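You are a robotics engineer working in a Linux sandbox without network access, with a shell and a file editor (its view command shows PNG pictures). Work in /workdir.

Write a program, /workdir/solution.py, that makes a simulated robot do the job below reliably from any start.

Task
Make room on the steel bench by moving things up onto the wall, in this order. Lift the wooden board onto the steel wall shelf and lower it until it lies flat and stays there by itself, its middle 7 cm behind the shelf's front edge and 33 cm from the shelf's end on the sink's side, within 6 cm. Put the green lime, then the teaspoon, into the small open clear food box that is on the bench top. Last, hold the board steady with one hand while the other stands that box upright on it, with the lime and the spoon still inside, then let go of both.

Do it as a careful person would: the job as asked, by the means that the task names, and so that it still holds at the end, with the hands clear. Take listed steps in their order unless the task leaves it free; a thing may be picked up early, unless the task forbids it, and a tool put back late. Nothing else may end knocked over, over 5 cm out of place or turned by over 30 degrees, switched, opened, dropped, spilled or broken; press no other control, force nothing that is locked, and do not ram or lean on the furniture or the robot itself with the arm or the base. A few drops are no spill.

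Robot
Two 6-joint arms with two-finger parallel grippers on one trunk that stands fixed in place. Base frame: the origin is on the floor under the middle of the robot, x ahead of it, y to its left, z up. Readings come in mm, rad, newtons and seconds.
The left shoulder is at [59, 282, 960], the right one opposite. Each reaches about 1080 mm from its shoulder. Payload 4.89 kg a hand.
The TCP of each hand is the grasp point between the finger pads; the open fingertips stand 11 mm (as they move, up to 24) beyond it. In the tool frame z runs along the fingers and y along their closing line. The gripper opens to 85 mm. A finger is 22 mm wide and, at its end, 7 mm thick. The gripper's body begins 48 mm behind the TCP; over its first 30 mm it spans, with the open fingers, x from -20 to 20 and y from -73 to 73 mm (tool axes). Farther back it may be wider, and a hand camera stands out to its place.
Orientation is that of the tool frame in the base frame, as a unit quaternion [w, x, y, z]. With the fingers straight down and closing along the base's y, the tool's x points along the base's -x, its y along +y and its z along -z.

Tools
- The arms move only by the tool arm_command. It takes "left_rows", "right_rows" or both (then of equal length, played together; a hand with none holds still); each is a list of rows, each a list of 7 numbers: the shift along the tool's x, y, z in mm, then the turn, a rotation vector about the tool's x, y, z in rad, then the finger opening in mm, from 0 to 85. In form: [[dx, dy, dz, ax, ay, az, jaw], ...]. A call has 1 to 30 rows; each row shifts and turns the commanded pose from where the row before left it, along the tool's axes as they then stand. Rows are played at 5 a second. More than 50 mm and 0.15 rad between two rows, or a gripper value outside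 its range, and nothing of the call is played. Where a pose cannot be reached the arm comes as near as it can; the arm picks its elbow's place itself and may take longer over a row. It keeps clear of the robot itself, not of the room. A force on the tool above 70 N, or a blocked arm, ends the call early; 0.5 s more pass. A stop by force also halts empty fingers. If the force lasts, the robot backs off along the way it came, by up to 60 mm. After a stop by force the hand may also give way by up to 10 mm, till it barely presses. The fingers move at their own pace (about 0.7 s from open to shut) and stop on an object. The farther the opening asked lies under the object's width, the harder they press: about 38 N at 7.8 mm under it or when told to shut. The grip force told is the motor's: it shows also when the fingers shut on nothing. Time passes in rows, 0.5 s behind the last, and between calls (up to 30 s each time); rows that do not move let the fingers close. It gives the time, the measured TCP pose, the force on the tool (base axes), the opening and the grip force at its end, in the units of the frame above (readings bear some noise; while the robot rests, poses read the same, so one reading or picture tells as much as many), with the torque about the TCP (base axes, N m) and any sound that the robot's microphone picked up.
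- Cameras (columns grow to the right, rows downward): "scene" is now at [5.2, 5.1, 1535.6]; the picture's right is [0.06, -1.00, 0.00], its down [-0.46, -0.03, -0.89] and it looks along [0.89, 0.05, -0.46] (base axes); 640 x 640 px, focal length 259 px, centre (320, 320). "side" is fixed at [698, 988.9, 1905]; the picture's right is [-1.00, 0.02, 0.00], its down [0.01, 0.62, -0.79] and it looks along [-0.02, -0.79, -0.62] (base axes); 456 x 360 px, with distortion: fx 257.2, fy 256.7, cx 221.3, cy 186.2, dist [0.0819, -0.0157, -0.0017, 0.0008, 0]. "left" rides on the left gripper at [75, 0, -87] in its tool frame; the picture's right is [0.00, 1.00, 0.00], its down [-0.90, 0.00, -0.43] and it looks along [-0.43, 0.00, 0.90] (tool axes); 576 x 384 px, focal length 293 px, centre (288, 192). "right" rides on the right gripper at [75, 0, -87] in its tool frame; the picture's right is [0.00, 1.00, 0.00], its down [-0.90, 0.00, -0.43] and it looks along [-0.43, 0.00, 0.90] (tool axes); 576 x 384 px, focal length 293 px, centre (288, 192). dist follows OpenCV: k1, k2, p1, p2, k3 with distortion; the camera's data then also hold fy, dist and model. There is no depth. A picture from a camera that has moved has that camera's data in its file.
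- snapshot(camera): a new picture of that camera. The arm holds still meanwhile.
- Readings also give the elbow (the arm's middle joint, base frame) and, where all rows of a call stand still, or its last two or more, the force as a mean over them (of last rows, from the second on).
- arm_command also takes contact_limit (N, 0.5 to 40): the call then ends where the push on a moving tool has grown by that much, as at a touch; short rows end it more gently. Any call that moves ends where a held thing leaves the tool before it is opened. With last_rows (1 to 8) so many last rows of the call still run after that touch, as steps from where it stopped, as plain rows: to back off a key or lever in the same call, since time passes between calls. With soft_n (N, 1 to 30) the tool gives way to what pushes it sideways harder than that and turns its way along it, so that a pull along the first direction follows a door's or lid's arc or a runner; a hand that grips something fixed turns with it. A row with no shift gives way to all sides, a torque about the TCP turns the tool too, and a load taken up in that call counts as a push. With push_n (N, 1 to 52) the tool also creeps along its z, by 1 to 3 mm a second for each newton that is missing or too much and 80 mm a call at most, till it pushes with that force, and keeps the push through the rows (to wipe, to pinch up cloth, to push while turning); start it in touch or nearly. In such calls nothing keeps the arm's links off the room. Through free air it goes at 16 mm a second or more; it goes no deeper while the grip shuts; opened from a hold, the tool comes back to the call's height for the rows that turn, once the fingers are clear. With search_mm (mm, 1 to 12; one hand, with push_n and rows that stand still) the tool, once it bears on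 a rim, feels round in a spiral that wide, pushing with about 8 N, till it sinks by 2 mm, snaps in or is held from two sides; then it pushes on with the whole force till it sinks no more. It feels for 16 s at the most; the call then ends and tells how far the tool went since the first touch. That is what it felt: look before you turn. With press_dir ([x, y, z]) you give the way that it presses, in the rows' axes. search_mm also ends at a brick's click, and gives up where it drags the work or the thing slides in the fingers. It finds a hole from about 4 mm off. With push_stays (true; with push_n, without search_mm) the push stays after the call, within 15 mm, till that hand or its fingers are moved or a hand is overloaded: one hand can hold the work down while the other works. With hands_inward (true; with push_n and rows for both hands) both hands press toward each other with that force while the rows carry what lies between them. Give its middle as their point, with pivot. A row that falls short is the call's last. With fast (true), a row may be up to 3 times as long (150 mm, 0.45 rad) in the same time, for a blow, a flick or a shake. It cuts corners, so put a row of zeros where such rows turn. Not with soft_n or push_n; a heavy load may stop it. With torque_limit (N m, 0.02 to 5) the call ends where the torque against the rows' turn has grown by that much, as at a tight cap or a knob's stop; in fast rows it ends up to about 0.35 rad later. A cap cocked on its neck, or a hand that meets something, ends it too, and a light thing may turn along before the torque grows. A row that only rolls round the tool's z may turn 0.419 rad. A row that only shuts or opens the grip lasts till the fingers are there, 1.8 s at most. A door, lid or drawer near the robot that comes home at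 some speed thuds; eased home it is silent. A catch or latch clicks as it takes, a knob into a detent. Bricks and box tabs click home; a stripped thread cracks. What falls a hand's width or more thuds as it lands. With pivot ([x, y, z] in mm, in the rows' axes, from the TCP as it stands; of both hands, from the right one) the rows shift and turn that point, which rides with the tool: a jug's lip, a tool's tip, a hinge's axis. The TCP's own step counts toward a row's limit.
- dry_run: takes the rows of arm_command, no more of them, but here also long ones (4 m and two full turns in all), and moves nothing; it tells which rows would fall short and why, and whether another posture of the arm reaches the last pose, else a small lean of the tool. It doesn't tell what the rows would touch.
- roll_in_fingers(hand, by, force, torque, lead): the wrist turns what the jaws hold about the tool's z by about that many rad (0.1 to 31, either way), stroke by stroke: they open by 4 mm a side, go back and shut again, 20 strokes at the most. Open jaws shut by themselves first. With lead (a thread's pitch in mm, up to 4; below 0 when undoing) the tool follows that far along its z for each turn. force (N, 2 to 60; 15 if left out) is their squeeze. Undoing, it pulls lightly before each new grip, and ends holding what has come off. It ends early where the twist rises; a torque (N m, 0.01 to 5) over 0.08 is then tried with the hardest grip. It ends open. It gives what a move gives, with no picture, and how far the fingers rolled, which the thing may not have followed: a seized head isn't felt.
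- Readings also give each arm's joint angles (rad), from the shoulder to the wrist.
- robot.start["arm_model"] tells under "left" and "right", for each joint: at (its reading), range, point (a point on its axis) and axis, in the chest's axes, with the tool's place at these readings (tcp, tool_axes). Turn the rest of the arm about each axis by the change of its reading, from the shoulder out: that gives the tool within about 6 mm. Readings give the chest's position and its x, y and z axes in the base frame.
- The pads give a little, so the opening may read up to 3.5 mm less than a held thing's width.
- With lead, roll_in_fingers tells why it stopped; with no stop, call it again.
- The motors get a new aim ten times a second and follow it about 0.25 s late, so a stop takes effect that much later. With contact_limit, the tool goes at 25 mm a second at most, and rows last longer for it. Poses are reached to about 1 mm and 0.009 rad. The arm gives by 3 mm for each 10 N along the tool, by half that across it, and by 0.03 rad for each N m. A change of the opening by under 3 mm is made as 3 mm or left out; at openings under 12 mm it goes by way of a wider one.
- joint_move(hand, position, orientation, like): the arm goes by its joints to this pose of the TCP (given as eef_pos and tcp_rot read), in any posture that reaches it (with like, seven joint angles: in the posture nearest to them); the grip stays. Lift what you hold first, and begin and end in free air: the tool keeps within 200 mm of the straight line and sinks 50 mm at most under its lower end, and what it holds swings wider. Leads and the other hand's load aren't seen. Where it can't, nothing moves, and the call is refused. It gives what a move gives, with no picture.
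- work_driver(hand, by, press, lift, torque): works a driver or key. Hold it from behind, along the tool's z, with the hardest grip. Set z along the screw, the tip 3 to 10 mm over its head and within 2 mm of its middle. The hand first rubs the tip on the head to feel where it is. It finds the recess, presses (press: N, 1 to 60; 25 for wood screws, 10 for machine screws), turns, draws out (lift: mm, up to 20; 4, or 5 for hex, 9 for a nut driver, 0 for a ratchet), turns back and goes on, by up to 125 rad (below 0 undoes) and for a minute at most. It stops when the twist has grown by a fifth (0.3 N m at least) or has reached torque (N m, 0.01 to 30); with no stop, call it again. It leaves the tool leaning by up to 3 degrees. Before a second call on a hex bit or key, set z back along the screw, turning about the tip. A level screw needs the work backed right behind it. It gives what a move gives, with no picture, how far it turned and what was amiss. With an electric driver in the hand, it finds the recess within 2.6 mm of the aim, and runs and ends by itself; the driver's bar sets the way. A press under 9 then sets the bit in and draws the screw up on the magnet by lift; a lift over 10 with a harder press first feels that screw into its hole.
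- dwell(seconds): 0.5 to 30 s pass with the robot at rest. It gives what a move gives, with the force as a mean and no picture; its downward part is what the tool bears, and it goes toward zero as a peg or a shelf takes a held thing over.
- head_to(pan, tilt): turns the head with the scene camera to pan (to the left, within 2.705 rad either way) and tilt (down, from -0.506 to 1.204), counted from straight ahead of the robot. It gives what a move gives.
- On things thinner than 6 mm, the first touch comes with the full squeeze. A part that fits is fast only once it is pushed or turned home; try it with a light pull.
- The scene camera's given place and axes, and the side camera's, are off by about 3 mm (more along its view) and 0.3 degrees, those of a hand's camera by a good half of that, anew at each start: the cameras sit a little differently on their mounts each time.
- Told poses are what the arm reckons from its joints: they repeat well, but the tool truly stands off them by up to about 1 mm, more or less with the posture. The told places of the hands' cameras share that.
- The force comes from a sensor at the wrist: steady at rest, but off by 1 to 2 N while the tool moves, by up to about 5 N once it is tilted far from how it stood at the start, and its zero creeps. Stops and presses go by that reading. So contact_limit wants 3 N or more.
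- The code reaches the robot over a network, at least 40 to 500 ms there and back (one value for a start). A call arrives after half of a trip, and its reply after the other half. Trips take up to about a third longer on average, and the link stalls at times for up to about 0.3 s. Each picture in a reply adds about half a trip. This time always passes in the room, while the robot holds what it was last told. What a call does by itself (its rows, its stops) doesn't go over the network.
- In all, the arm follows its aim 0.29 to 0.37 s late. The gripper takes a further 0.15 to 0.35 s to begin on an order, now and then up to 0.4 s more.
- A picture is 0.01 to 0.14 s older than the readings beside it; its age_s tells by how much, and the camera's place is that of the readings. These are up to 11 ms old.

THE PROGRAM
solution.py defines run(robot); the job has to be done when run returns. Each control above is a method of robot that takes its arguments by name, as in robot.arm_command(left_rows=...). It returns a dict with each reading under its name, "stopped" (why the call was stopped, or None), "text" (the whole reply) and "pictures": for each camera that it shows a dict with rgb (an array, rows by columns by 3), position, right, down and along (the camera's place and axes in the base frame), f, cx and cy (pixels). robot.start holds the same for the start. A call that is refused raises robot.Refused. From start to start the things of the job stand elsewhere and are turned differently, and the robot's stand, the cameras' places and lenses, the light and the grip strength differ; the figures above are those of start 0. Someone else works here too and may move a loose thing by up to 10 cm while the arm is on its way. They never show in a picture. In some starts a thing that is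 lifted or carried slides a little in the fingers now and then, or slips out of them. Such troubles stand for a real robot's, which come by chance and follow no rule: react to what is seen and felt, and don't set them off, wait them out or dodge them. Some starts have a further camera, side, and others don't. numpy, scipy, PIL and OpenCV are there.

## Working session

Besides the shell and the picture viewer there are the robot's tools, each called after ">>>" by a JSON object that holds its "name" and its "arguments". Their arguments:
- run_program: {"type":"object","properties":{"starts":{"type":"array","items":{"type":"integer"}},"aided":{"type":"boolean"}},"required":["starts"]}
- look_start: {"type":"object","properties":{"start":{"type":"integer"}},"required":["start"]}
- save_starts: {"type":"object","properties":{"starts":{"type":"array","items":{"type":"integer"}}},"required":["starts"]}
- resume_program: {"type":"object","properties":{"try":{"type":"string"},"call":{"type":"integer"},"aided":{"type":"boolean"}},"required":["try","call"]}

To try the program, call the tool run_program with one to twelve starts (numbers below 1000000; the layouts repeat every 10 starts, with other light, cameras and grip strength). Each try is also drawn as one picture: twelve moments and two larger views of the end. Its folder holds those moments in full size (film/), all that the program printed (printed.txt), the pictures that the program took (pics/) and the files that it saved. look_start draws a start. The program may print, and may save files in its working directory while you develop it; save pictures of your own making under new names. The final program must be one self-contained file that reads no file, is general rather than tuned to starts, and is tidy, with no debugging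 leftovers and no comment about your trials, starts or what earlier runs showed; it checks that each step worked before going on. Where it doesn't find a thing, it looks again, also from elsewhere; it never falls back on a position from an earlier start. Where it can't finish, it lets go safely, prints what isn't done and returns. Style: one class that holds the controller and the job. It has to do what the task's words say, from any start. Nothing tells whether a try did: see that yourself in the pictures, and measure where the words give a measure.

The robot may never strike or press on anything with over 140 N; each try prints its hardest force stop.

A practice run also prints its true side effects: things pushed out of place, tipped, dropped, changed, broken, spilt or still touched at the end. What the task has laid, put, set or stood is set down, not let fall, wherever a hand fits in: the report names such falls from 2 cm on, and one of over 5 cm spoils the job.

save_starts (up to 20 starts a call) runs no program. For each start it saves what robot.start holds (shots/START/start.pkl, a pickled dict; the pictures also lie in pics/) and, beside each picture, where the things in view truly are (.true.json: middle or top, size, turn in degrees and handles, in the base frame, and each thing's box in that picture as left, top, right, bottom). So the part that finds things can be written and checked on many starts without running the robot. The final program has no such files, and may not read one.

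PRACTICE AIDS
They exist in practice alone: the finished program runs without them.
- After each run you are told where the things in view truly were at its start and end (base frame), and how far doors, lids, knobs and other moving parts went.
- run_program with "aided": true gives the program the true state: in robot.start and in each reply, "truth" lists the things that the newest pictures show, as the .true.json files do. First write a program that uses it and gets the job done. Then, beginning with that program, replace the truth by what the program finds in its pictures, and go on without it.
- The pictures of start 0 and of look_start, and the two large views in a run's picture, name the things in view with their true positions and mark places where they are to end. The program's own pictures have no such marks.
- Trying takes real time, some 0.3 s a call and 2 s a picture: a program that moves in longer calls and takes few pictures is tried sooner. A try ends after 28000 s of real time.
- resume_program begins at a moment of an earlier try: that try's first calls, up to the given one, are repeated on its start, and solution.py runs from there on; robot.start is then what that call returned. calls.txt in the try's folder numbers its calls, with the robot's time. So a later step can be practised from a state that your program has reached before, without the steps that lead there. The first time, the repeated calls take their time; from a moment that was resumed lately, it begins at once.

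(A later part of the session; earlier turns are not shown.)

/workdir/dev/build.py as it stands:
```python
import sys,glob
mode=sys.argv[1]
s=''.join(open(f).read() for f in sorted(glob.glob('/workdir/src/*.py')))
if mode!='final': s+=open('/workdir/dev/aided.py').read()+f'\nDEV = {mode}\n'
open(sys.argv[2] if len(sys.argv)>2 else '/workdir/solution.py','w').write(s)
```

```bash
cd /workdir; grep -B7 -A8 -m1 "PRINT Mishap" runs/022_start186/log.txt | dev/lg | cut -c1-230; echo; grep -B12 -A10 -m1 "PRINT Mishap" runs/022_start189/log.txt | dev/lg | cut -c1-230; echo; grep -h -B2 "PRINT Mishap: the spoon was not" runs/022_*/log.txt | dev/lg | cut -c1-250
```

```text
 t469.9 n8 L p[ 584 332 1004.] F[1.0, 0.5, 0.5] M[-0.07, 0.13, 0.05] w28.5 g0.1
 t472.9 n8 L p[584 332 958.] F[0.8, 0.2, 0.4] M[-0.02, 0.11, 0.05] w28.5 g0.1
close L box
 t475.5 n6 L p[584 332 958.] F[0.8, 0.2, 0.7] M[-0.03, 0.09, 0.05] w7.2 g35.4
 t478.6 n11 L p[ 584 332 1009.] F[0.9, 0.0, -1.0] M[0.01, 0.12, 0.02] w7.2 g35.6
carry box [526.76 0.68 949 2.09 0 ]
 t481.6 n24 SHORT stopped in row 12 (L hand): the held thing L the tool; the commanded pose is now the measured one L p[ 579 191 1008.] F[1.0, 0.5, -0.1] M[-0.06, 0.16, 0.03] w0.0 g25.8
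PRINT Mishap: the box was not carried all the way.
let_go
release L
 t484.3 n6 L p[ 579 191 1008.] F[1.1, 0.7, 0.6] M[-0.08, 0.16, 0.03] w21.9 g0.1
 t486.8 n8 L p[ 579 191 1098.] F[0.9, 0.4, -0.3] M[-0.05, 0.14, 0.01] w21.9 g0.1
take_stock
locate board
 t492.4 n23 L p[ 356 513 1242.] F[0.6, 0.2, 0.8] M[-0.01, 0.08, 0.02] w21.9 g0.1
 t504.0 n49 R p[ 630 -58 1527.] F[-0.5, -1.2, 0.0] M[0.11, -0.05, 0.14] w85.2 g0.1

 match spoon 1 1.04 err [ 1 -1 0 -1]
 t599.4 n7 L p[619 437 934.] F[0.1, 1.1, -0.3] M[-0.18, 0.01, -0.06] w34.6 g0.0
still_there spoon L
 view 35 L [ 565 368 1010.] [ 0.35 0.44 -0.83]
 match spoon 1 0.85 err [-1 0 0 3]
feel_bench L
 t604.3 n19 SHORT stopped in row 16 (L hand) CONTACT L p[619 437 924.] F[0.4, 1.4, 0.6] M[-0.21, 0.08, -0.05] w34.6 g0.2
 t605.5 n2 L p[619 437 926.] F[0.1, 0.6, -0.2] M[-0.1, 0.01, -0.05] w34.6 g0.1
close L spoon
 t608.2 n6 L p[619 437 926.] F[0.1, 0.6, -0.1] M[-0.1, 0.03, -0.05] w6.1 g33.6
 t610.2 n6 L p[619 437 951.] F[0.0, 1.0, -0.7] M[-0.15, 0.0, -0.07] w6.1 g33.2
carry spoon [ 627.31 -2.81 1012.27 -1.05 -0.7 ]
PRINT Mishap: there is no way to carry the spoon.
let_go
carry spoon [613.19 433.08 925 0.91 0 ]
 t611.5 n2 L p[619 437 951.] F[0.1, 0.5, -0.6] M[-0.09, 0.0, -0.05] w6.1 g33.4
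lower spoon [613.19 433.08 900 0.91 0 ]
 t613.3 n5 L p[619 437 934.] F[0.3, 1.0, -0.4] M[-0.15, 0.04, -0.04] w6.1 g33.7
 t615.7 n9 SHORT stopped in row 9 (L hand) CONTACT L p[619 437 926.] F[0.4, 0.6, 0.6] M[-0.11, 0.08, -0.04] w6.1 g34.0
release L
 t618.3 n6 L p[619 437 926.] F[0.3, 0.7, 0.5] M[-0.13, 0.06, -0.04] w17.9 g0.1
 t620.8 n8 L p[ 619 437 1016.] F[0.4, 0.8, -0.8] M[-0.12, 0.06, -0.06] w17.9 g0.1
take_stock

carry spoon [ 468.46 117.85 1002.63 -0.76 -0.55]
 t480.6 n22 SHORT stopped in row 13 (L hand): the held thing L the tool; the commanded pose is now the measured one L p[ 456 300 1005.] F[-0.9, 0.0, 0.2] M[-0.01, -0.13, -0.01] w0.0 g31.2
PRINT Mishap: the spoon was not carried all the way.
--
 t841.1 n10 L p[ 481 124 1060.] F[1.3, -0.2, -0.3] M[0.05, 0.2, 0.05] w7.2 g35.6
 t845.8 n28 SHORT stopped in row 20 (L hand): the held thing L the tool; the commanded pose is now the measured one L p[ 493 404 1004.] F[1.0, -0.3, -0.3] M[0.08, 0.14, 0.02] w0.0 g29.2
PRINT Mishap: the spoon was not carried all the way.
--
 t803.1 n16 L p[ 595 178 1105.] F[2.0, -0.6, 0.1] M[0.04, 0.24, -0.02] w7.2 g34.7
 t809.0 n29 SHORT stopped in row 26 (L hand): the held thing L the tool; the commanded pose is now the measured one L p[606 412 994.] F[0.1, 0.7, -0.2] M[-0.1, -0.02, -0.04] w0.0 g28.8
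PRINT Mishap: the spoon was not carried all the way.
```

```bash
cd /workdir; uniq -c /tmp/grid.txt | grep -v " Done" | cut -c1-130
```

```text
     14 Mishap: there is no place from which the board could be lifted.
      1 Not done: lay the board in its place on the shelf; put the lime into the box; put the teaspoon into the box; stand the box
      1 2,550,-80 ok clock 529.8 cpu 69.4 takes 0 mishaps 14 views 70 jumps 0 missed 0
     14 Mishap: there is no place from which the board could be lifted.
      1 Not done: lay the board in its place on the shelf; put the lime into the box; put the teaspoon into the box; stand the box
      1 9,550,-30 ok clock 511.0 cpu 80.1 takes 0 mishaps 14 views 70 jumps 0 missed 0
```

```bash
pgrep -af fake.py; cat /tmp/grid.txt | head -60; cd /workdir; wc -l src/*.py; ls runs | tail -12
```

```text
Mishap: there is no place from which the board could be lifted.
Mishap: there is no place from which the board could be lifted.
Mishap: there is no place from which the board could be lifted.
Mishap: there is no place from which the board could be lifted.
Mishap: there is no place from which the board could be lifted.
Mishap: there is no place from which the board could be lifted.
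Mishap: there is no place from which the board could be lifted.
Mishap: there is no place from which the board could be lifted.
Mishap: there is no place from which the board could be lifted.
Mishap: there is no place from which the board could be lifted.
Mishap: there is no place from which the board could be lifted.
Mishap: there is no place from which the board could be lifted.
Mishap: there is no place from which the board could be lifted.
Mishap: there is no place from which the board could be lifted.
Not done: lay the board in its place on the shelf; put the lime into the box; put the teaspoon into the box; stand the box on the board.
2,550,-80 ok clock 529.8 cpu 69.4 takes 0 mishaps 14 views 70 jumps 0 missed 0
Mishap: there is no place from which the board could be lifted.
Mishap: there is no place from which the board could be lifted.
Mishap: there is no place from which the board could be lifted.
Mishap: there is no place from which the board could be lifted.
Mishap: there is no place from which the board could be lifted.
Mishap: there is no place from which the board could be lifted.
Mishap: there is no place from which the board could be lifted.
Mishap: there is no place from which the board could be lifted.
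Mishap: there is no place from which the board could be lifted.
Mishap: there is no place from which the board could be lifted.
Mishap: there is no place from which the board could be lifted.
Mishap: there is no place from which the board could be lifted.
Mishap: there is no place from which the board could be lifted.
Mishap: there is no place from which the board could be lifted.
Not done: lay the board in its place on the shelf; put the lime into the box; put the teaspoon into the box; stand the box on the board.
9,550,-30 ok clock 511.0 cpu 80.1 takes 0 mishaps 14 views 70 jumps 0 missed 0
  314 src/a_geometry.py
   75 src/b_grips.py
  291 src/bb_vision.py
  209 src/c_control.py
  182 src/d_look.py
  411 src/e_job.py
 1482 total
021_start172
021_start174
022_start180
022_start181
022_start182
022_start183
022_start184
022_start185
022_start186
022_start187
022_start188
022_start189
```

```bash
cd /workdir; cat src/a_geometry.py src/b_grips.py
```

```text
"""Shelve the board, put the lime and the teaspoon into the food box, stand the box on the board.

Lengths are in mm and angles in rad. A pose is a 4 x 4 matrix in the base frame, and most
helpers take stacks of them. A ball is (x, y, z, radius).
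"""
import itertools
from functools import partial

import cv2
import numpy as np
from scipy import ndimage, optimize
from scipy.spatial.transform import Rotation

HANDS = ("left", "right")
OTHER = {"left": "right", "right": "left"}
SIDE = {"left": 1, "right": -1}

# Sizes of the things of the job and of the furniture. Their places are found in the pictures.
BOARD = np.array([360.0, 250.0, 22.0])
BOX = np.array([162.0, 90.0, 61.0])
BOX_CORNER, BOX_FLANGE, BOX_TAPER = 23.0, 5.0, 7.0
LIME = np.array([59.0, 48.0, 46.0])
SPOON = np.array([140.0, 29.0, 14.0])
SIZES = {"board": BOARD, "box": BOX, "lime": LIME, "spoon": SPOON}
BENCH = np.array([600.0, 1200.0])
SHELF = np.array([300.0, 1000.0])
SHELF_LIP = 30.0
GOAL = np.array([70.0, 330.0])  # the board's middle, from the shelf's front edge and sink end

ROUNDS = 15  # steps in all, failed ones included
OPEN = 85.0
ROOM = 3000.0  # farther than the robot reaches
ARMS_APART = 25.0
FAR, NEAR = 30.0, 1.0  # room to keep on a way through the air, and while taking or leaving a thing
RANDOM = np.random.default_rng(0)


# ---------------------------------------------------------------- poses

def turn(axis, angle):
    """Turn about the x (0), y (1) or z (2) axis."""
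    angle = np.asarray(angle, float)
    pose = np.tile(np.eye(4), angle.shape + (1, 1))
    i, j = (axis + 1) % 3, (axis + 2) % 3
    pose[..., i, i] = pose[..., j, j] = np.cos(angle)
    pose[..., j, i] = np.sin(angle)
    pose[..., i, j] = -np.sin(angle)
    return pose


def shift(x=0.0, y=0.0, z=0.0):
    offset = np.stack(np.broadcast_arrays(x, y, z), -1)
    pose = np.tile(np.eye(4), offset.shape[:-1] + (1, 1))
    pose[..., :3, 3] = offset
    return pose


def posed(state):
    """The pose for (x, y, z, yaw) or (x, y, z, yaw, rise of its x axis)."""
    x, y, z, yaw, *rise = np.moveaxis(np.asarray(state, float), -1, 0)
    pose = shift(x, y, z) @ turn(2, yaw)
    return pose @ turn(1, -rise[0]) if rise else pose


def state_of(pose):
    """The inverse of posed."""
    return np.array([*pose[:3, 3], np.arctan2(pose[1, 0], pose[0, 0]), np.arcsin(pose[2, 0])])


def carried(pose, points):
    """Points or balls (M x 3 or 4) of a pose's own frame, in the base frame."""
    points = np.asarray(points, float)
    place = points[..., :3] @ np.swapaxes(pose[..., :3, :3], -1, -2) + pose[..., None, :3, 3]
    rest = np.broadcast_to(points[..., 3:], place.shape[:-1] + (points.shape[-1] - 3,))
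    return np.concatenate([place, rest], -1)


def between(a, b, part):
    """Poses on the straight way from a to b."""
    part = np.asarray(part, float).reshape(-1, 1)
    twist = Rotation.from_matrix(a[:3, :3].T @ b[:3, :3]).as_rotvec()
    poses = shift(*(a[:3, 3] + part * (b[:3, 3] - a[:3, 3])).T)
    poses[:, :3, :3] = a[:3, :3] @ Rotation.from_rotvec(part * twist).as_matrix()
    return poses


def apart(a, b):
    """The distance and the angle between poses."""
    cosine = ((a[..., :3, :3] * b[..., :3, :3]).sum((-1, -2)) - 1) / 2
    return np.linalg.norm(a[..., :3, 3] - b[..., :3, 3], axis=-1), np.arccos(np.clip(cosine, -1, 1))


def mismatch(a, b, size):
    """About how far the ends of a thing of this half size lie apart in two poses."""
    length, angle = apart(a, b)
    return np.hypot(length, size * angle)


def alike(name, a, b):
    """Whether a thing lies in about the same way in two poses."""
    return mismatch(a, b, SIZES[name][0] / 3) < (20 if name == "board" else 14)


def wrapped(angle, period=2 * np.pi):
    return (angle + period / 2) % period - period / 2


def choices(*values):
    """All combinations of the values, as one array for each."""
    return np.array(list(itertools.product(*values)), float).T


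inv = np.linalg.inv
DOWN = turn(1, np.pi)  # fingers down and closing along y, the camera toward -x
LEVEL = turn(1, np.pi / 2) @ turn(2, np.pi / 2)  # fingers along x and closing along z, the camera toward y


# ---------------------------------------------------------------- the robot's shape

MIRROR = np.diag([1.0, -1.0, 1.0, 1.0])  # the left arm is the right one's mirror image
ARM_BASE = np.array([60.0, -420.0, 960.0])
UPPER_ARM, FOREARM, ARM_OFFSET, WRIST, TOOL = 425.0, 392.0, 134.0, 100.0, 242.0
HEAD = np.array([0.0, 0.0, 1530.0])
CAMERA = np.array([75.0, 0.0, -87.0])  # in the tool's frame
SIGHT = shift(*CAMERA) @ turn(1, -0.28)  # its z is a line of sight that passes clear of the fingers
JOINT_LOW = np.array([-1.6, -1.5, 0.25, -1.05, -2.66, -2.98])  # the shoulder doesn't swing on past the bench
JOINT_HIGH = np.array([2.8, 1.85, 2.78, 4.68, 2.66, 2.98])
STRAIGHT = 0.22  # with the fifth joint nearer to zero than this, rows can't steer the wrist
JOINT_SCALE = np.array([450.0, 500.0, 400.0, 300.0, 250.0, 100.0])  # about how far a rad moves the hand
REST = np.array([-0.75, -0.45, 1.65, 1.2, np.pi / 2, 0.0])
LINK_BALLS = (
    [(0, 0, 10, 62), (0, 0, -70, 66), (0, 0, -125, 72), (0, 196, -60, 6)],
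    [(0, 142, 0, 66), (0, 138, 85, 48), (0, 138, 170, 48), (0, 138, 255, 48), (0, 138, 340, 48), (0, 142, 425, 66)],
    [(0, 25, 0, 66), (0, 7, 70, 46), (0, 7, 140, 42), (0, 7, 210, 42), (0, 7, 275, 42), (0, 7, 335, 42),
     (0, -14, 392, 48), (0, 55, 392, 42)],
    [(-20, 0, 0, 48), (40, 0, 0, 42)],
    [(0, 0, 18, 48), (0, 0, -42, 42)],
)
HAND_BALLS = [(0, 0, -150, 41), (0, 0, -108, 41), (80, 0, -99, 28), (52, 0, -118, 20), (-38, 0, -118, 20)]
TRUNK, FORE, HEEL, HAND, FINGERS = slice(0, 10), slice(10, 16), slice(16, 22), slice(22, 27), slice(27, None)
BODY = [((-125, -555, 0), (180, 555, 800)), ((-105, -32, 0), (-35, 32, 1500)), ((-150, -115, 1470), (25, 115, 1640))]


def reach_of_tips(jaw):
    """How far the fingertips stand beyond the TCP at this opening."""
    return np.sqrt(57.5 ** 2 - (jaw / 2 - 5.7) ** 2) - 33.0


def finger_balls(jaw):
    half, tip = jaw / 2, reach_of_tips(jaw)
    profile = [(7, half + 4, tip - 4, 4), (7, half + 4, tip - 16, 4), (7, half + 5, tip - 28, 5),
               (6, half + 11, tip - 39, 8), (6, half + 23, tip - 50, 8), (9, half / 2 + 12, tip / 2 - 62, 11),
               (0, half / 2 + 42, tip / 2 - 64, 13), (0, 54, -77, 17)]
    return [(sx * x, sy * y, z, r) for x, y, z, r in profile for sy in (-1, 1) for sx in ((-1, 1) if x else (1,))]


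def link_poses(joints):
    """The poses of the right arm's links; the last is the tool's."""
    q = np.moveaxis(np.asarray(joints, float), -1, 0)
    steps = (shift(*ARM_BASE) @ turn(2, q[0]), turn(1, q[1]), shift(z=UPPER_ARM) @ turn(1, q[2]),
             shift(y=ARM_OFFSET, z=FOREARM) @ turn(1, -q[3]), shift(WRIST) @ turn(0, np.pi / 2 - q[4]),
             turn(2, -q[5]) @ shift(z=-TOOL) @ DOWN)
    return list(itertools.accumulate(steps, np.matmul))


def tool_pose(hand, joints):
    pose = link_poses(joints)[-1]
    return MIRROR @ pose @ MIRROR if hand == "left" else pose


def arm_balls(hand, joints, jaw):
    shapes = (*LINK_BALLS, HAND_BALLS + finger_balls(jaw))
    balls = np.concatenate([carried(pose, shape) for pose, shape in zip(link_poses(joints), shapes)], -2)
    return balls @ MIRROR if hand == "left" else balls


def joints_for(hand, pose, flipped=False):
    """The joint angles for a tool pose, with the wrist as at the start or flipped; NaN out of reach."""
    pose = MIRROR @ pose @ MIRROR if hand == "left" else pose
    x, y, z = np.moveaxis(pose[..., :3, 3] - TOOL * pose[..., :3, 2] - ARM_BASE, -1, 0)
    sign = -1 if flipped else 1
    with np.errstate(invalid="ignore"):
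        ahead = np.sqrt(x * x + y * y - ARM_OFFSET ** 2)
        pan = np.arctan2(y, x) - np.arctan2(ARM_OFFSET, ahead)
        local = turn(2, -pan) @ pose @ DOWN
        pitch = np.arctan2(sign * local[..., 0, 2], sign * local[..., 2, 2])
        bend = sign * np.arccos(np.clip(-local[..., 1, 2], -1, 1))
        roll = -np.arctan2(sign * local[..., 1, 0], sign * local[..., 1, 1])
        x, z = ahead - WRIST * np.cos(pitch), z + WRIST * np.sin(pitch)
        elbow = np.arccos((x * x + z * z - UPPER_ARM ** 2 - FOREARM ** 2) / (2 * UPPER_ARM * FOREARM))
    lift = np.arctan2(x, z) - np.arctan2(FOREARM * np.sin(elbow), UPPER_ARM + FOREARM * np.cos(elbow))
    bend = np.where(np.abs(bend) > STRAIGHT, bend, np.nan)
    return np.stack([wrapped(pan), lift, elbow, wrapped(lift + elbow - pitch - 1.8) + 1.8, bend, roll], -1)


def usable(joints):
    """Whether joint angles are in range and keep the wrist off the first joint's axis."""
    _, lift, elbow, tip, _, _ = np.moveaxis(joints, -1, 0)
    ahead = UPPER_ARM * np.sin(lift) + FOREARM * np.sin(lift + elbow) + WRIST * np.cos(lift + elbow - tip)
    return ((joints >= JOINT_LOW) & (joints <= JOINT_HIGH)).all(-1) & (ahead > 110)


# ---------------------------------------------------------------- distances and ways

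def ball_gap(a, b):
    """The least distance between two sets of balls."""
    a, b = np.moveaxis(a, -1, 0).astype("f4")[..., :, None], np.moveaxis(b, -1, 0).astype("f4")[..., None, :]
    return (np.sqrt((a[0] - b[0]) ** 2 + (a[1] - b[1]) ** 2 + (a[2] - b[2]) ** 2) - a[3] - b[3]).min((-1, -2))


def block_distance(points, low, high):
    """The signed distance of points from an upright block."""
    out = np.array([np.maximum(a - points[..., k], points[..., k] - b) for k, (a, b) in enumerate(zip(low, high))])
    return np.sqrt((np.maximum(out, 0) ** 2).sum(0)) + np.minimum(out.max(0), 0)


def body_gap(balls):
    return np.min([(block_distance(balls[..., :3], *block) - balls[..., 3]).min(-1) for block in BODY], 0)


def outside_rim(points):
    """How far points of the box's frame lie outside its rim's outline, seen from above."""
    half = BOX[:2] / 2 - BOX_CORNER
    return block_distance(points[..., :2], -half, half) - BOX_CORNER


def box_distance(points):
    """The distance of points of the box's frame from its wall and the flange on top."""
    out, below = outside_rim(points), BOX[2] - points[..., 2]
    wall = np.hypot(out + BOX_FLANGE + BOX_TAPER * np.clip(below / BOX[2], 0, 1), np.minimum(below, 0))
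    return np.minimum(wall, np.hypot(np.maximum(np.abs(out + BOX_FLANGE / 2) - BOX_FLANGE / 2, 0), below))


def thing_balls(name):
    """Balls that stand for a thing, in its frame. That lies under its middle, with x along it."""
    if name == "board":
        x, y = choices(np.linspace(-1, 1, 15) * (BOARD[0] / 2 - 10), np.linspace(-1, 1, 5) * (BOARD[1] / 2 - 10))
        return np.c_[x, y, np.full((len(x), 2), BOARD[2] / 2)]
    if name == "box":  # with some room under it, as it may sag in the fingers
        x, y, z = choices(np.linspace(-1, 1, 5) * (BOX[0] / 2 - 15), (-30, 0, 30), (-4, 22, BOX[2] - 13))
        return np.c_[x, y, z, np.full(len(x), 16)]
    if name == "lime":
        return np.array([(x, 0, LIME[2] / 2, LIME[2] / 2) for x in (-6, 6)])
    return np.array([(x, 0, 5, 4) for x in np.linspace(-66, 66, 12)] + [(48, y, 6, 5) for y in (-9, 9)])


def thing_distance(name, points):
    """The distance of points of a thing's frame from it."""
    if name == "board":
        return block_distance(points, BOARD * (-0.5, -0.5, 0), BOARD * (0.5, 0.5, 1))
    if name == "box":
        return box_distance(points)
    x, y, z = np.moveaxis(points, -1, 0)
    if name == "lime":
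        return np.sqrt((x - np.clip(x, -6, 6)) ** 2 + y ** 2 + (z - LIME[2] / 2) ** 2) - LIME[2] / 2
    handle = np.sqrt((x - np.clip(x, -66, 30)) ** 2 + y ** 2 + (z - 6) ** 2) - 4
    return np.minimum(handle, np.sqrt((x - np.clip(x, 40, 56)) ** 2 + y ** 2 + z ** 2) - SPOON[1] / 2)


def find_way(start, goal, room_at, scale, low, high):
    """A short chain of states from start to goal that keeps room all along, or None.

    room_at gives the room at each of a row of states; scale turns a state's numbers into mm.
    A tree grows from either end till they meet. Near a tight end the way may be as tight as that end.
    """
    ends = np.array([start, goal], float)
    at_ends = room_at(ends)
    if not np.isfinite(at_ends).all():
        return None

    def length(a, b):
        return np.linalg.norm((b - a) * scale, axis=-1)

    def toward(a, b):
        """b, or the state some way short of the first cramped one on the line from a."""
        line = np.linspace(a, b, int(length(a, b) / 20) + 3)
        allowed = (at_ends - 2 + 0.08 * length(line[:, None], ends)).min(1)
        cramped = np.flatnonzero(room_at(line) < np.minimum(allowed, wanted))
        return line[max(cramped[0] - 3, 0)] if len(cramped) else b

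    def meet(spread):
        """Grow the trees toward the goal, then toward roomy states strewn about the straight way."""
        middles = ends[0] + np.clip(RANDOM.uniform(-0.3, 1.3, (150, 1)), 0, 1) * (ends[1] - ends[0])
        states = np.clip(middles + spread * RANDOM.normal(size=middles.shape) / scale, low, high)
        for count, target in enumerate([ends[1], *states[room_at(states) > wanted][:25]]):
            for tree in trees[::-1] if count % 2 else trees:
                chain = tree[np.argmin(length(np.array([chain[-1] for chain in tree]), target))]
                target = toward(chain[-1], target)
                tree.append(chain + [target])
            if np.array_equal(trees[0][-1][-1], trees[1][-1][-1]):
                return True
        return False

    wanted = FAR
    if np.array_equal(toward(*ends), ends[1]):
        return list(ends)
    trees = [[ends[0]]], [[ends[1]]]
    for stage in range(12):
        wanted = FAR * max(1 - stage / 8, 0.2)
        if meet(90 + 22 * stage):
            break
    else:
        return None

    way = trees[0][-1][:-1] + trees[1][-1][::-1]
    for _ in range(8):
        for k in range(len(way) - 2, 0, -1):
            before, corner, after = way[k - 1:k + 2]
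            inner = corner + RANDOM.uniform(0.1, 0.6) * (RANDOM.dirichlet((1, 1)) @ np.array([before, after]) - corner)
            if toward(before, after) is after:
                del way[k]
            elif toward(before, inner) is inner and toward(inner, after) is after:
                way[k] = inner
    return way


# ---------------------------------------------------------------- grips: tool poses in a thing's frame, with costs

SPREAD = {"board": 52.0, "lime": OPEN, "spoon": 34.0, "box": 28.0}  # the opening to take a thing with
LOOSE = {"board": 52.0, "lime": 58.0, "spoon": 18.0, "box": 22.0}  # the opening to leave it with
WIDTHS = {"board": (17, 27), "lime": (36, 62), "spoon": (2, 13), "box": (3, 14)}  # as read while it is held
GENTLE = 7.0  # N; a squeeze that holds the lime
TIP = 0.62  # how far the board is tipped up for the second hand
OVERHANG = 70.0  # how far the board is to stand out over the bench's edge for a finger to get under it
HOVER = 100.0  # from how high the fingertips come down on the board
EASY = 170.0  # the most that a comfortable plan costs
GIVE = {"lime": 2.0, "spoon": 16.0}  # how far a finger may push a thing in the box aside
LIME_SHARE = 0.35  # of the filled box's weight
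LIFT = {"lime": 25.0, "spoon": 25.0, "box": 50.0}  # how far a thing is moved straight up or down
ABOVE = shift(z=90)  # from where a thing on the bench is approached
CLOSE_ABOVE = shift(z=45)  # from where it gets a last look
CLEAR = shift(-15, 0, 35)  # how the tipped board comes off the bench
BEHIND = shift(z=-65)  # from where an edge of the board is approached, in the tool's frame


def tipped(board, angle):
    """The board's pose with its front raised about its far edge."""
    return board @ shift(BOARD[0] / 2) @ turn(1, angle) @ shift(-BOARD[0] / 2)


def pinches(edge, along, skew, roll, costs):
    """Pinches on the board's faces, over its front edge or its left one, that keep the camera off that edge."""
    start = shift(-BOARD[0] / 2, along) if edge == "front" else shift(along, BOARD[1] / 2) @ turn(2, -np.pi / 2)
    grips = start @ turn(2, skew) @ shift(31 - 11 * np.abs(np.tan(skew)), 0, BOARD[2] / 2) @ LEVEL @ turn(2, roll)
    balls = carried(grips, HAND_BALLS)
    gaps = (thing_distance("board", balls[..., :3]) - balls[..., 3]).min(-1)
    return grips[gaps > -5], (costs + 2 * np.clip(12 - gaps, 0, None))[gaps > -5]


def front_grips():
    along, skew, roll = choices(np.arange(-90, 31, 15), np.arange(-0.75, 0.76, 0.125), (0, np.pi))
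    return pinches("front", along, skew, roll, 0.3 * np.abs(along + 70) + 25 * skew ** 2)


def side_grips(middle):
    along, skew, roll = choices((-30, -15, 0, 10), np.arange(0.1, 0.91, 0.1), (0, np.pi))
    return pinches("left", middle + along, skew, roll, 0.3 * np.abs(along) + 25 * np.abs(skew - 0.5))


def hovers():
    """Open fingertips well over the middle of the board."""
    yaw, lean = choices(np.pi / 2 * np.arange(4), (0, 0.2, 0.4))
    tips = shift(z=BOARD[2] + HOVER) @ turn(1, -lean) @ turn(2, yaw) @ DOWN
    return tips @ shift(z=-reach_of_tips(SPREAD["board"])), 80 * lean


def lime_grips():
    yaw, lean = choices((-0.25, 0, 0.25, np.pi - 0.25, np.pi, np.pi + 0.25), (-0.6, -0.3, 0, 0.3, 0.6))
    grips = shift(z=29) @ turn(2, yaw) @ turn(1, lean) @ DOWN
    return grips, 30 * np.abs(np.sin(yaw)) + 25 * np.abs(lean)


def spoon_grips():
    """By the neck, the fingertips just over the bench."""
    along, lean, roll, yaw = choices((-8, 8), np.arange(-0.6, 0.61, 0.15), (-0.2, 0, 0.2), (0, np.pi))
    grips = turn(0, roll) @ turn(1, lean) @ turn(2, yaw) @ DOWN
    tips = carried(grips, [(x, y, reach_of_tips(SPREAD["spoon"])) for x in (-11, 11) for y in (-22, 22)])
    grips = shift(along, 0, 1 - tips[..., 2].min(-1)) @ grips
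    grips[:, :2, 3] -= tips[..., :2].mean(-2)
    return grips, 40 * np.abs(lean + 0.1) + 150 * np.abs(roll) + 0.5 * np.abs(along - 8)


def box_grips(balance):
    """On a long wall near where the box balances, one finger inside: the pads slant as the wall does."""
    wall, off, lean, roll = choices((0, np.pi), (0, -9, 9, -18, 18, -32, 32), np.arange(-1.2, 1.21, 0.15), (0, np.pi))
    grips = shift(balance + off) @ turn(2, wall) @ shift(0, BOX[1] / 2 - 3, BOX[2] - 2) @ turn(0, -0.15) \
        @ turn(1, lean) @ turn(2, roll) @ DOWN
    blind = carried(grips, [CAMERA])[:, 0, 2] < BOX[2] + 40
    return grips, 2.5 * np.abs(off) + 15 * np.abs(lean) + 70 * blind
```

```bash
pkill -f dev/fake.py; cd /workdir; cat src/bb_vision.py
```

```text
# ---------------------------------------------------------------- pictures

# The least scores that count as a find. Close pictures show the box on the bench far better than others do.
SURE = {"board": 0.55, "lime": 0.6, "box": 0.19, "spoon": 0.45, "bench": 0.08, "shelf": 0.32,
        "box from close by": 0.33, "lime inside": 0.42, "spoon inside": 0.42}


def project(picture, points):
    """The columns, rows and depths of points."""
    offset = points - picture["position"]
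    depth = offset @ picture["along"]
    scale = picture["f"] / np.maximum(depth, 1)
    return (picture["cx"] - 0.5 + scale * (offset @ picture["right"]),
            picture["cy"] - 0.5 + scale * (offset @ picture["down"]), depth)


def rays_through(picture, mask):
    """Unit vectors from the camera through the pixels of a mask."""
    rays = picture["f"] * picture["along"] + np.outer(columns + 0.5 - picture["cx"], picture["right"]) \
        + np.outer(rows + 0.5 - picture["cy"], picture["down"])
    return rays / np.linalg.norm(rays, axis=1, keepdims=True)


def sampled(image, columns, rows):
    return cv2.remap(image.astype("f4"), columns.astype("f4"), rows.astype("f4"), cv2.INTER_LINEAR)


def grown(mask, radius):
    disk = cv2.getStructuringElement(cv2.MORPH_ELLIPSE, (2 * int(radius) + 1,) * 2)
    return cv2.dilate(mask.astype("u1"), disk) > 0


def unhidden(picture, balls):
    """A mask of the pixels that the balls don't cover."""
    mask = np.zeros(picture["rgb"].shape[:2], np.uint8)
    mask[2:-12, 2:-2] = 1
    around = np.array(list(itertools.product((-1, 0, 1), repeat=3)))
    around = around / np.maximum(np.linalg.norm(around, axis=1, keepdims=True), 1)
    for *centre, radius in balls:
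        columns, rows, depths = project(picture, centre + (1.1 * radius + 4) * around)
        if depths.min() > 5:
            cv2.fillConvexPoly(mask, cv2.convexHull(np.c_[columns, rows].astype(np.int32)), 0)
    return mask > 0


def analysed(picture, balls):
    """A picture with its log brightness and masks: free of the robot, the board, the lime, free of strong colour."""
    free = unhidden(picture, balls)
    levels = np.log(cv2.blur(picture["rgb"].astype("f4"), (3, 3)) + 8)
    red, blue = levels[..., 0] - levels[..., 1], levels[..., 2] - levels[..., 1]
    grey = (np.abs(red) < 0.14) & (np.abs(blue + 0.12) < 0.2)
    red, blue = red - np.median(red[grey]), blue - np.median(blue[grey])
    wood = (red > 0.09) & (blue < -0.6 * red) & (blue > -2.2 * red)
    green = (blue < -0.22) & (red < -0.03 - 0.06 * blue)
    return dict(picture, free=free, light=np.log(picture["rgb"].mean(-1, dtype="f4") + 10),
                board=ndimage.binary_fill_holes(wood) & free, lime=ndimage.binary_fill_holes(green) & free,
                plain=free & ~grown((np.hypot(red, blue) > 0.2) & ~wood, 2))


# ---------------------------------------------------------------- finding the board and the lime by their colours

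def passes_by(name, pose, picture, rays):
    """How far rays pass outside the board's or the lime's outline; below zero they hit it."""
    half = SIZES[name] / 2
    origin = (picture["position"] - pose[:3, 3]) @ pose[:3, :3] - (0, 0, half[2])
    rays = rays @ pose[:3, :3]
    if name == "board":
        normals = np.cross(rays[:, None], np.eye(3))
        return ((np.abs(normals @ origin) - np.abs(normals) @ half) / (np.linalg.norm(normals, axis=-1) + 1e-9)).max(-1)
    rays = rays / half
    return half[1] * (np.linalg.norm(np.cross(rays, origin / half), axis=-1) / np.linalg.norm(rays, axis=-1) - 1)


def blob_poses(name, pictures, height):
    """Rough poses for the largest patches of a thing's colour, were it lying at this height."""
    size = SIZES[name]
    found = []
    for picture in pictures:
        _, labels, stats, _ = cv2.connectedComponentsWithStats(picture[name].astype("u1"))
        for label in 1 + np.argsort(-stats[1:, cv2.CC_STAT_AREA])[:3]:
            rays = rays_through(picture, labels == label)
            lengths = (height + size[2] / 2 - picture["position"][2]) / rays[:, 2]
            if len(rays) > 25 and 0 < lengths.min() and lengths.max() < 1600:
                points = (picture["position"] + lengths[:, None] * rays)[:, :2]
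                middle, (a, b), angle = cv2.minAreaRect(points.astype("f4"))
                yaw = wrapped(np.radians(angle) + np.pi / 2 * (b > a), np.pi)
                found.append((abs(np.log((a * b + 1) / (size[0] * size[1]))), posed([*middle, height, yaw])))
    return [pose for misfit, pose in sorted(found, key=lambda pair: pair[0])[:4] if misfit < 1.6]


def fit_outline(name, pictures, start, doubt):
    """The pose near start in which a thing's outline best fits its colour's, and how well it then covers that.

    doubt is how far off the start's height may be.
    """
    def trust(picture):
        return 1 / (1.5 + 0.004 * np.linalg.norm(picture["position"] - start[:3, 3]))

    def misfits(state):
        return np.concatenate([(state - first) / (40, 40, 40, 0.3)] + [
            trust(picture) * passes_by(name, posed(state), picture, rays) for picture, rays in near])

    outlines = []
    for picture in pictures:
        rays = rays_through(picture, picture[name] & grown(~picture[name], 1) & ~grown(~picture["free"], 2))
        outlines.append((picture, rays[::1 + len(rays) // 200]))
    state = first = state_of(start)[:4]
    free = np.array([ROOM, ROOM, doubt, np.pi])
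    for reach in (60, 20, 6):
        near = [(picture, rays[np.abs(passes_by(name, posed(state), picture, rays)) < reach])
                for picture, rays in outlines]
        state = optimize.least_squares(misfits, state, bounds=(first - free, first + free), loss="cauchy",
                                       f_scale=reach / 12, x_scale=(1, 1, 1, 0.01), max_nfev=20).x
    both = either = 0
    for picture in pictures:
        grid = np.zeros_like(picture["free"])
        grid[::3, ::3] = picture["free"][::3, ::3]
        rays = rays_through(picture, grid)
        passes = np.where(rays @ (state[:3] - picture["position"]) > 0, passes_by(name, posed(state), picture, rays), ROOM)
        both += (picture[name][grid] & (passes < 0)).sum()
        either += (picture[name][grid] & (passes < 40) | (passes < 0)).sum()
    return posed(state), both / (either + 3)


def best_fit(name, pictures, near, doubt):
    """The best fit of the board or the lime, from the pose near or from any patch of its colour; and its score."""
    starts = [near] + blob_poses(name, pictures, near[2, 3])
    return max((fit_outline(name, pictures, start, doubt) for start in starts), key=lambda fit: fit[1])


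# ---------------------------------------------------------------- finding flat outlines by their edges

# For each outline: its size, the width and the least slope of its edges, and how much it glitters inside.
OUTLINES = {"box": (BOX[:2], 2.8, 0.025, 0), "spoon": (SPOON[:2], 3.0, 0.07, 1.0),
            "bench": (BENCH, 3.0, 0.15, 0), "shelf": (np.array([SHELF[1], SHELF_LIP]), 3.0, 0.05, 0)}
SPARSE = np.outer(*[np.arange(9) % 4 == 0] * 2)  # the neighbours that tell the slope of smooth shading


def slopes(image):
    return [cv2.Sobel(image, cv2.CV_32F, 1 - axis, axis) / 8 for axis in (0, 1)]


def edges_of(x, y, faint):
    """From slopes: how clear each edge is, from 0 to 1, times the cosine and the sine of twice its angle, and 1."""
    return np.dstack([x * x - y * y, 2 * x * y, x * x + y * y]) / (x * x + y * y + np.float32(faint ** 2))[..., None]


def plane_grid(half, cell):
    columns, rows = np.ceil(np.array(half) / cell).astype(int)
    y, x = cell * np.mgrid[-rows:rows + 1, -columns:columns + 1]
    return np.stack([x, y, 0 * x], -1)


def edges_in_plane(pictures, frame, half, cell, faint):
    """The mean of the pictures' edges over a rectangle in a frame's x-y plane, weighted by how well they show it."""
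    points = carried(frame, plane_grid(half, cell))
    layers, weights = np.zeros(points.shape, "f4"), np.zeros(points.shape[:2] + (1,), "f4")
    for picture in pictures:
        columns, rows, depths = project(picture, points)
        height = abs((picture["position"] - frame[:3, 3]) @ frame[:3, 2]) + 1
        blur = np.clip(0.4 * cell * picture["f"] / max(np.abs(depths).min(), height), 0.5, 4)
        seen = (sampled(picture["plain"], columns, rows) > 0.99) & (depths > 30)
        pixel = np.abs(depths) * np.linalg.norm(points - picture["position"], axis=-1) / (picture["f"] * height)
        weight = (~grown(~seen, 1) / (1 + (pixel / (1.2 * cell)) ** 4))[..., None]
        if weight.max() < 0.02:
            continue
        blue = np.log(picture["rgb"] @ np.float32((0, 0.2, 0.8)) + 10)  # the clear box shows best in blue
        light = sampled(cv2.GaussianBlur(blue, None, blur), columns, rows)
        sharp = [slope - ndimage.median_filter(slope, footprint=SPARSE) for slope in slopes(light)]
        layers += weight * edges_of(*sharp, faint)
        weights += weight
    return layers / np.maximum(weights, 0.2)


def outline_distance(name, points):
    """The distance of points from the middle of a flat outline's edges, above zero on the side that is bare."""
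    x, y, _ = np.moveaxis(points, -1, 0)
    if name == "box":
        return outside_rim(points) + BOX_FLANGE / 2
    if name == "spoon":
        handle = np.hypot(x - np.clip(x, -66, 30), y) - np.interp(x, (-66, 30), (3.5, 1.5))
        return np.minimum(handle, 13 * (np.hypot((x - 48) / 21, y / 13) - 1))
    half = OUTLINES[name][0] / 2
    return block_distance(points[..., :2], -half, half) * (-1 if name == "bench" else 1)


def best_match(name, pictures, frame, half, yaws, cell, allowed=None):
    """The pose in a frame's x-y plane, up to half off its origin, in which an outline best fits, and its score.

    allowed tells at which points edges count.
    """
    size, width, faint, glitter = OUTLINES[name]
    reach = (np.abs(turn(2, yaws)[:, :2, :2]) @ size).max(0) / 2 + 6 * width
    layers = edges_in_plane(pictures, frame, reach + half, cell, faint)
    if allowed is not None:
        layers[~allowed(carried(frame, plane_grid(reach + half, cell)))] = 0
    scores = []
    for yaw in yaws:
        distance = outline_distance(name, plane_grid(reach, cell) @ turn(2, yaw)[:3, :3]).astype("f4")
        on = np.exp(-0.5 * (distance / width) ** 2)
        beside = np.exp(-0.5 * (distance / width - 3.8) ** 2)
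        kernel = edges_of(*slopes(distance), 0.1 * cell) * (on - 0.5 * beside)[..., None]
        kernel[..., 2] = glitter * (distance < width / 2) - (0.3 + glitter / 2) * beside
        scores.append(cv2.matchTemplate(layers, kernel / on.sum(), cv2.TM_CCORR))
    scores = np.array(scores)
    k, row, column = np.unravel_index(scores.argmax(), scores.shape)
    y, x = cell * (np.array([row, column]) - (np.array(scores.shape[1:]) - 1) / 2)
    return frame @ shift(x, y) @ turn(2, yaws[k]), scores.max()


def spoon_in(box, pictures):
    """The pose in the box in which the spoon best covers what stands out from its surroundings, and its score."""
    end, along, across, yaw, slope = choices((0, np.pi), np.arange(20, 62, 5), np.arange(-16, 17, 4),
                                             np.arange(-0.4, 0.41, 0.1), np.arange(0.15, 0.7, 0.1))
    poses = turn(2, end) @ shift(along, across, 10) @ turn(2, yaw) @ turn(1, slope) @ shift(-48, 0, -5)
    poses = box @ poses[outside_rim(carried(poses, [(-66, 0, 5)])[:, 0]) < 0]
    bowl = [(48 + x, y, 6) for x in (-12, -6, 0, 6, 12) for y in (-7, -2, 2, 7)]
    points = carried(poses, bowl + [(x, 0, 9) for x in range(-64, 30, 10)])
    total = count = 0
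    for picture in pictures:
        span = int(22 * picture["f"] / np.linalg.norm(picture["position"] - box[:3, 3]))
        odd = np.abs(np.log((picture["rgb"] + 20.0) / (cv2.medianBlur(picture["rgb"], 2 * span + 3) + 20.0))).max(-1)
        odd = cv2.blur(np.clip(5 * cv2.blur(odd, (2, 2)) - 0.25, 0, 1), (3, 3))
        columns, rows, _ = project(picture, points)
        shown = sampled(picture["free"] & ~grown(picture["lime"], 4), columns, rows)
        total, count = total + (shown * sampled(odd, columns, rows)).mean(-1), count + shown.mean(-1) + 0.25
    return poses[np.argmax(total / count)], np.max(total / count)


def find_shelf(picture, bench):
    """The shelf's frame or None, from its front lip in a head picture. It hangs on the wall behind the bench."""
    front = bench @ shift(BENCH[0] / 2 - SHELF[0], 0, 450) @ turn(2, np.pi / 2) @ turn(0, np.pi / 2)
    lip, score = best_match("shelf", [picture], front, (400, 200), np.zeros(1), 3)
    corner = carried(lip, [(-SHELF[1] / 2, SHELF_LIP / 2, 0)])[0]
    return shift(*(corner - bench[:3, 3])) @ bench if score > SURE["shelf"] else None


# ---------------------------------------------------------------- mapping whatever else stands on the bench

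CELL, MAP_CORNER, MAP_CELLS = 10.0, np.array([-320.0, -700.0, 5.0]), (60, 141, 48)  # in the bench's frame
SPECK = 130  # sightings of its cells beyond the second; a cluster with fewer is a chance crossing of rays


def busy_pixels(picture, bench):
    """Masks of the dark, speckled or coloured pixels, and of the pixels that tell whether something stands there."""
    light = np.where(picture["free"], cv2.GaussianBlur(picture["light"], None, 0.8), 0)
    dark = cv2.morphologyEx(light, cv2.MORPH_BLACKHAT, np.ones((45, 45))) > 0.55
    grain = cv2.cornerMinEigenVal(cv2.GaussianBlur(picture["light"], None, 0.6), 5)
    speckled = ~grown((grain < max(10 * np.median(grain), 8e-4)) | picture["board"], 4)
    busy = ~grown(~grown((dark | speckled | ~picture["plain"]) & picture["free"], 7), 4)
    origin, rays = carried(inv(bench), [picture["position"]])[0], rays_through(picture, busy) @ bench[:3, :3]
    lengths = np.minimum((BENCH[0] / 2 - origin[0]) / np.maximum(rays[:, 0], 1e-6),
                         origin[2] / np.maximum(-rays[:, 2], 1e-6))
    telling = picture["free"].copy()
    telling[busy] &= (origin[:2] + lengths[:, None] * rays[:, :2] > -BENCH / 2).all(-1)  # not the floor or the sink
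    return busy, telling


def map_clutter(pictures, bench, places):
    """For each cell of the map, how far it is from anything that stands on the bench, but for these things.

    A cell is filled if it shows as busy in nearly all pictures and no better cell accounts for that.
    Clear parts don't show, so all that lies under a filled cell counts as filled.
    """
    cells = MAP_CORNER + CELL * np.indices(MAP_CELLS).reshape(3, -1, MAP_CELLS[2]).transpose(1, 2, 0)
    points = carried(bench, cells)
    hits, misses, pixels = [], 0, []
    for picture in pictures:
        busy, telling = busy_pixels(picture, bench)
        columns, rows, depths = project(picture, points)
        shown = (sampled(telling, columns, rows) > 0.99) & (depths > 120)
        hits.append(shown & (sampled(busy, columns, rows) > 0.5))
        misses += shown & ~hits[-1]
        pixels.append(np.where(shown, rows // 6 * 200 + columns // 6, 0).astype(int))
    seen = np.sum(hits, 0)
    merit = np.where((seen >= 3) & (misses <= 0.2 * seen), seen - 3 * misses, 0)
    wins = 0
    for hit, pixel in zip(hits, pixels):
        best = np.zeros(pixel.max() + 1, int)
        np.maximum.at(best, pixel[hit], merit[hit])
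        wins += hit & (merit >= best[pixel] - 1)
    filled = (merit > 0) & (wins >= 0.5 * seen) & (40 < cells[..., 2]) & (cells[..., 2] < 420)
    for name, pose in places.items():
        filled &= thing_distance(name, carried(inv(pose), points)) > 35
    labels, _ = ndimage.label(filled.reshape(MAP_CELLS))
    solid = (labels > 0) & (np.bincount(labels.ravel(), seen.ravel() - 2) > SPECK)[labels]
    filled = np.logical_or.accumulate(solid[..., ::-1], -1)[..., ::-1]
    return CELL * (ndimage.distance_transform_edt(~filled) - 0.8) if filled.any() else np.full(MAP_CELLS, ROOM)
```

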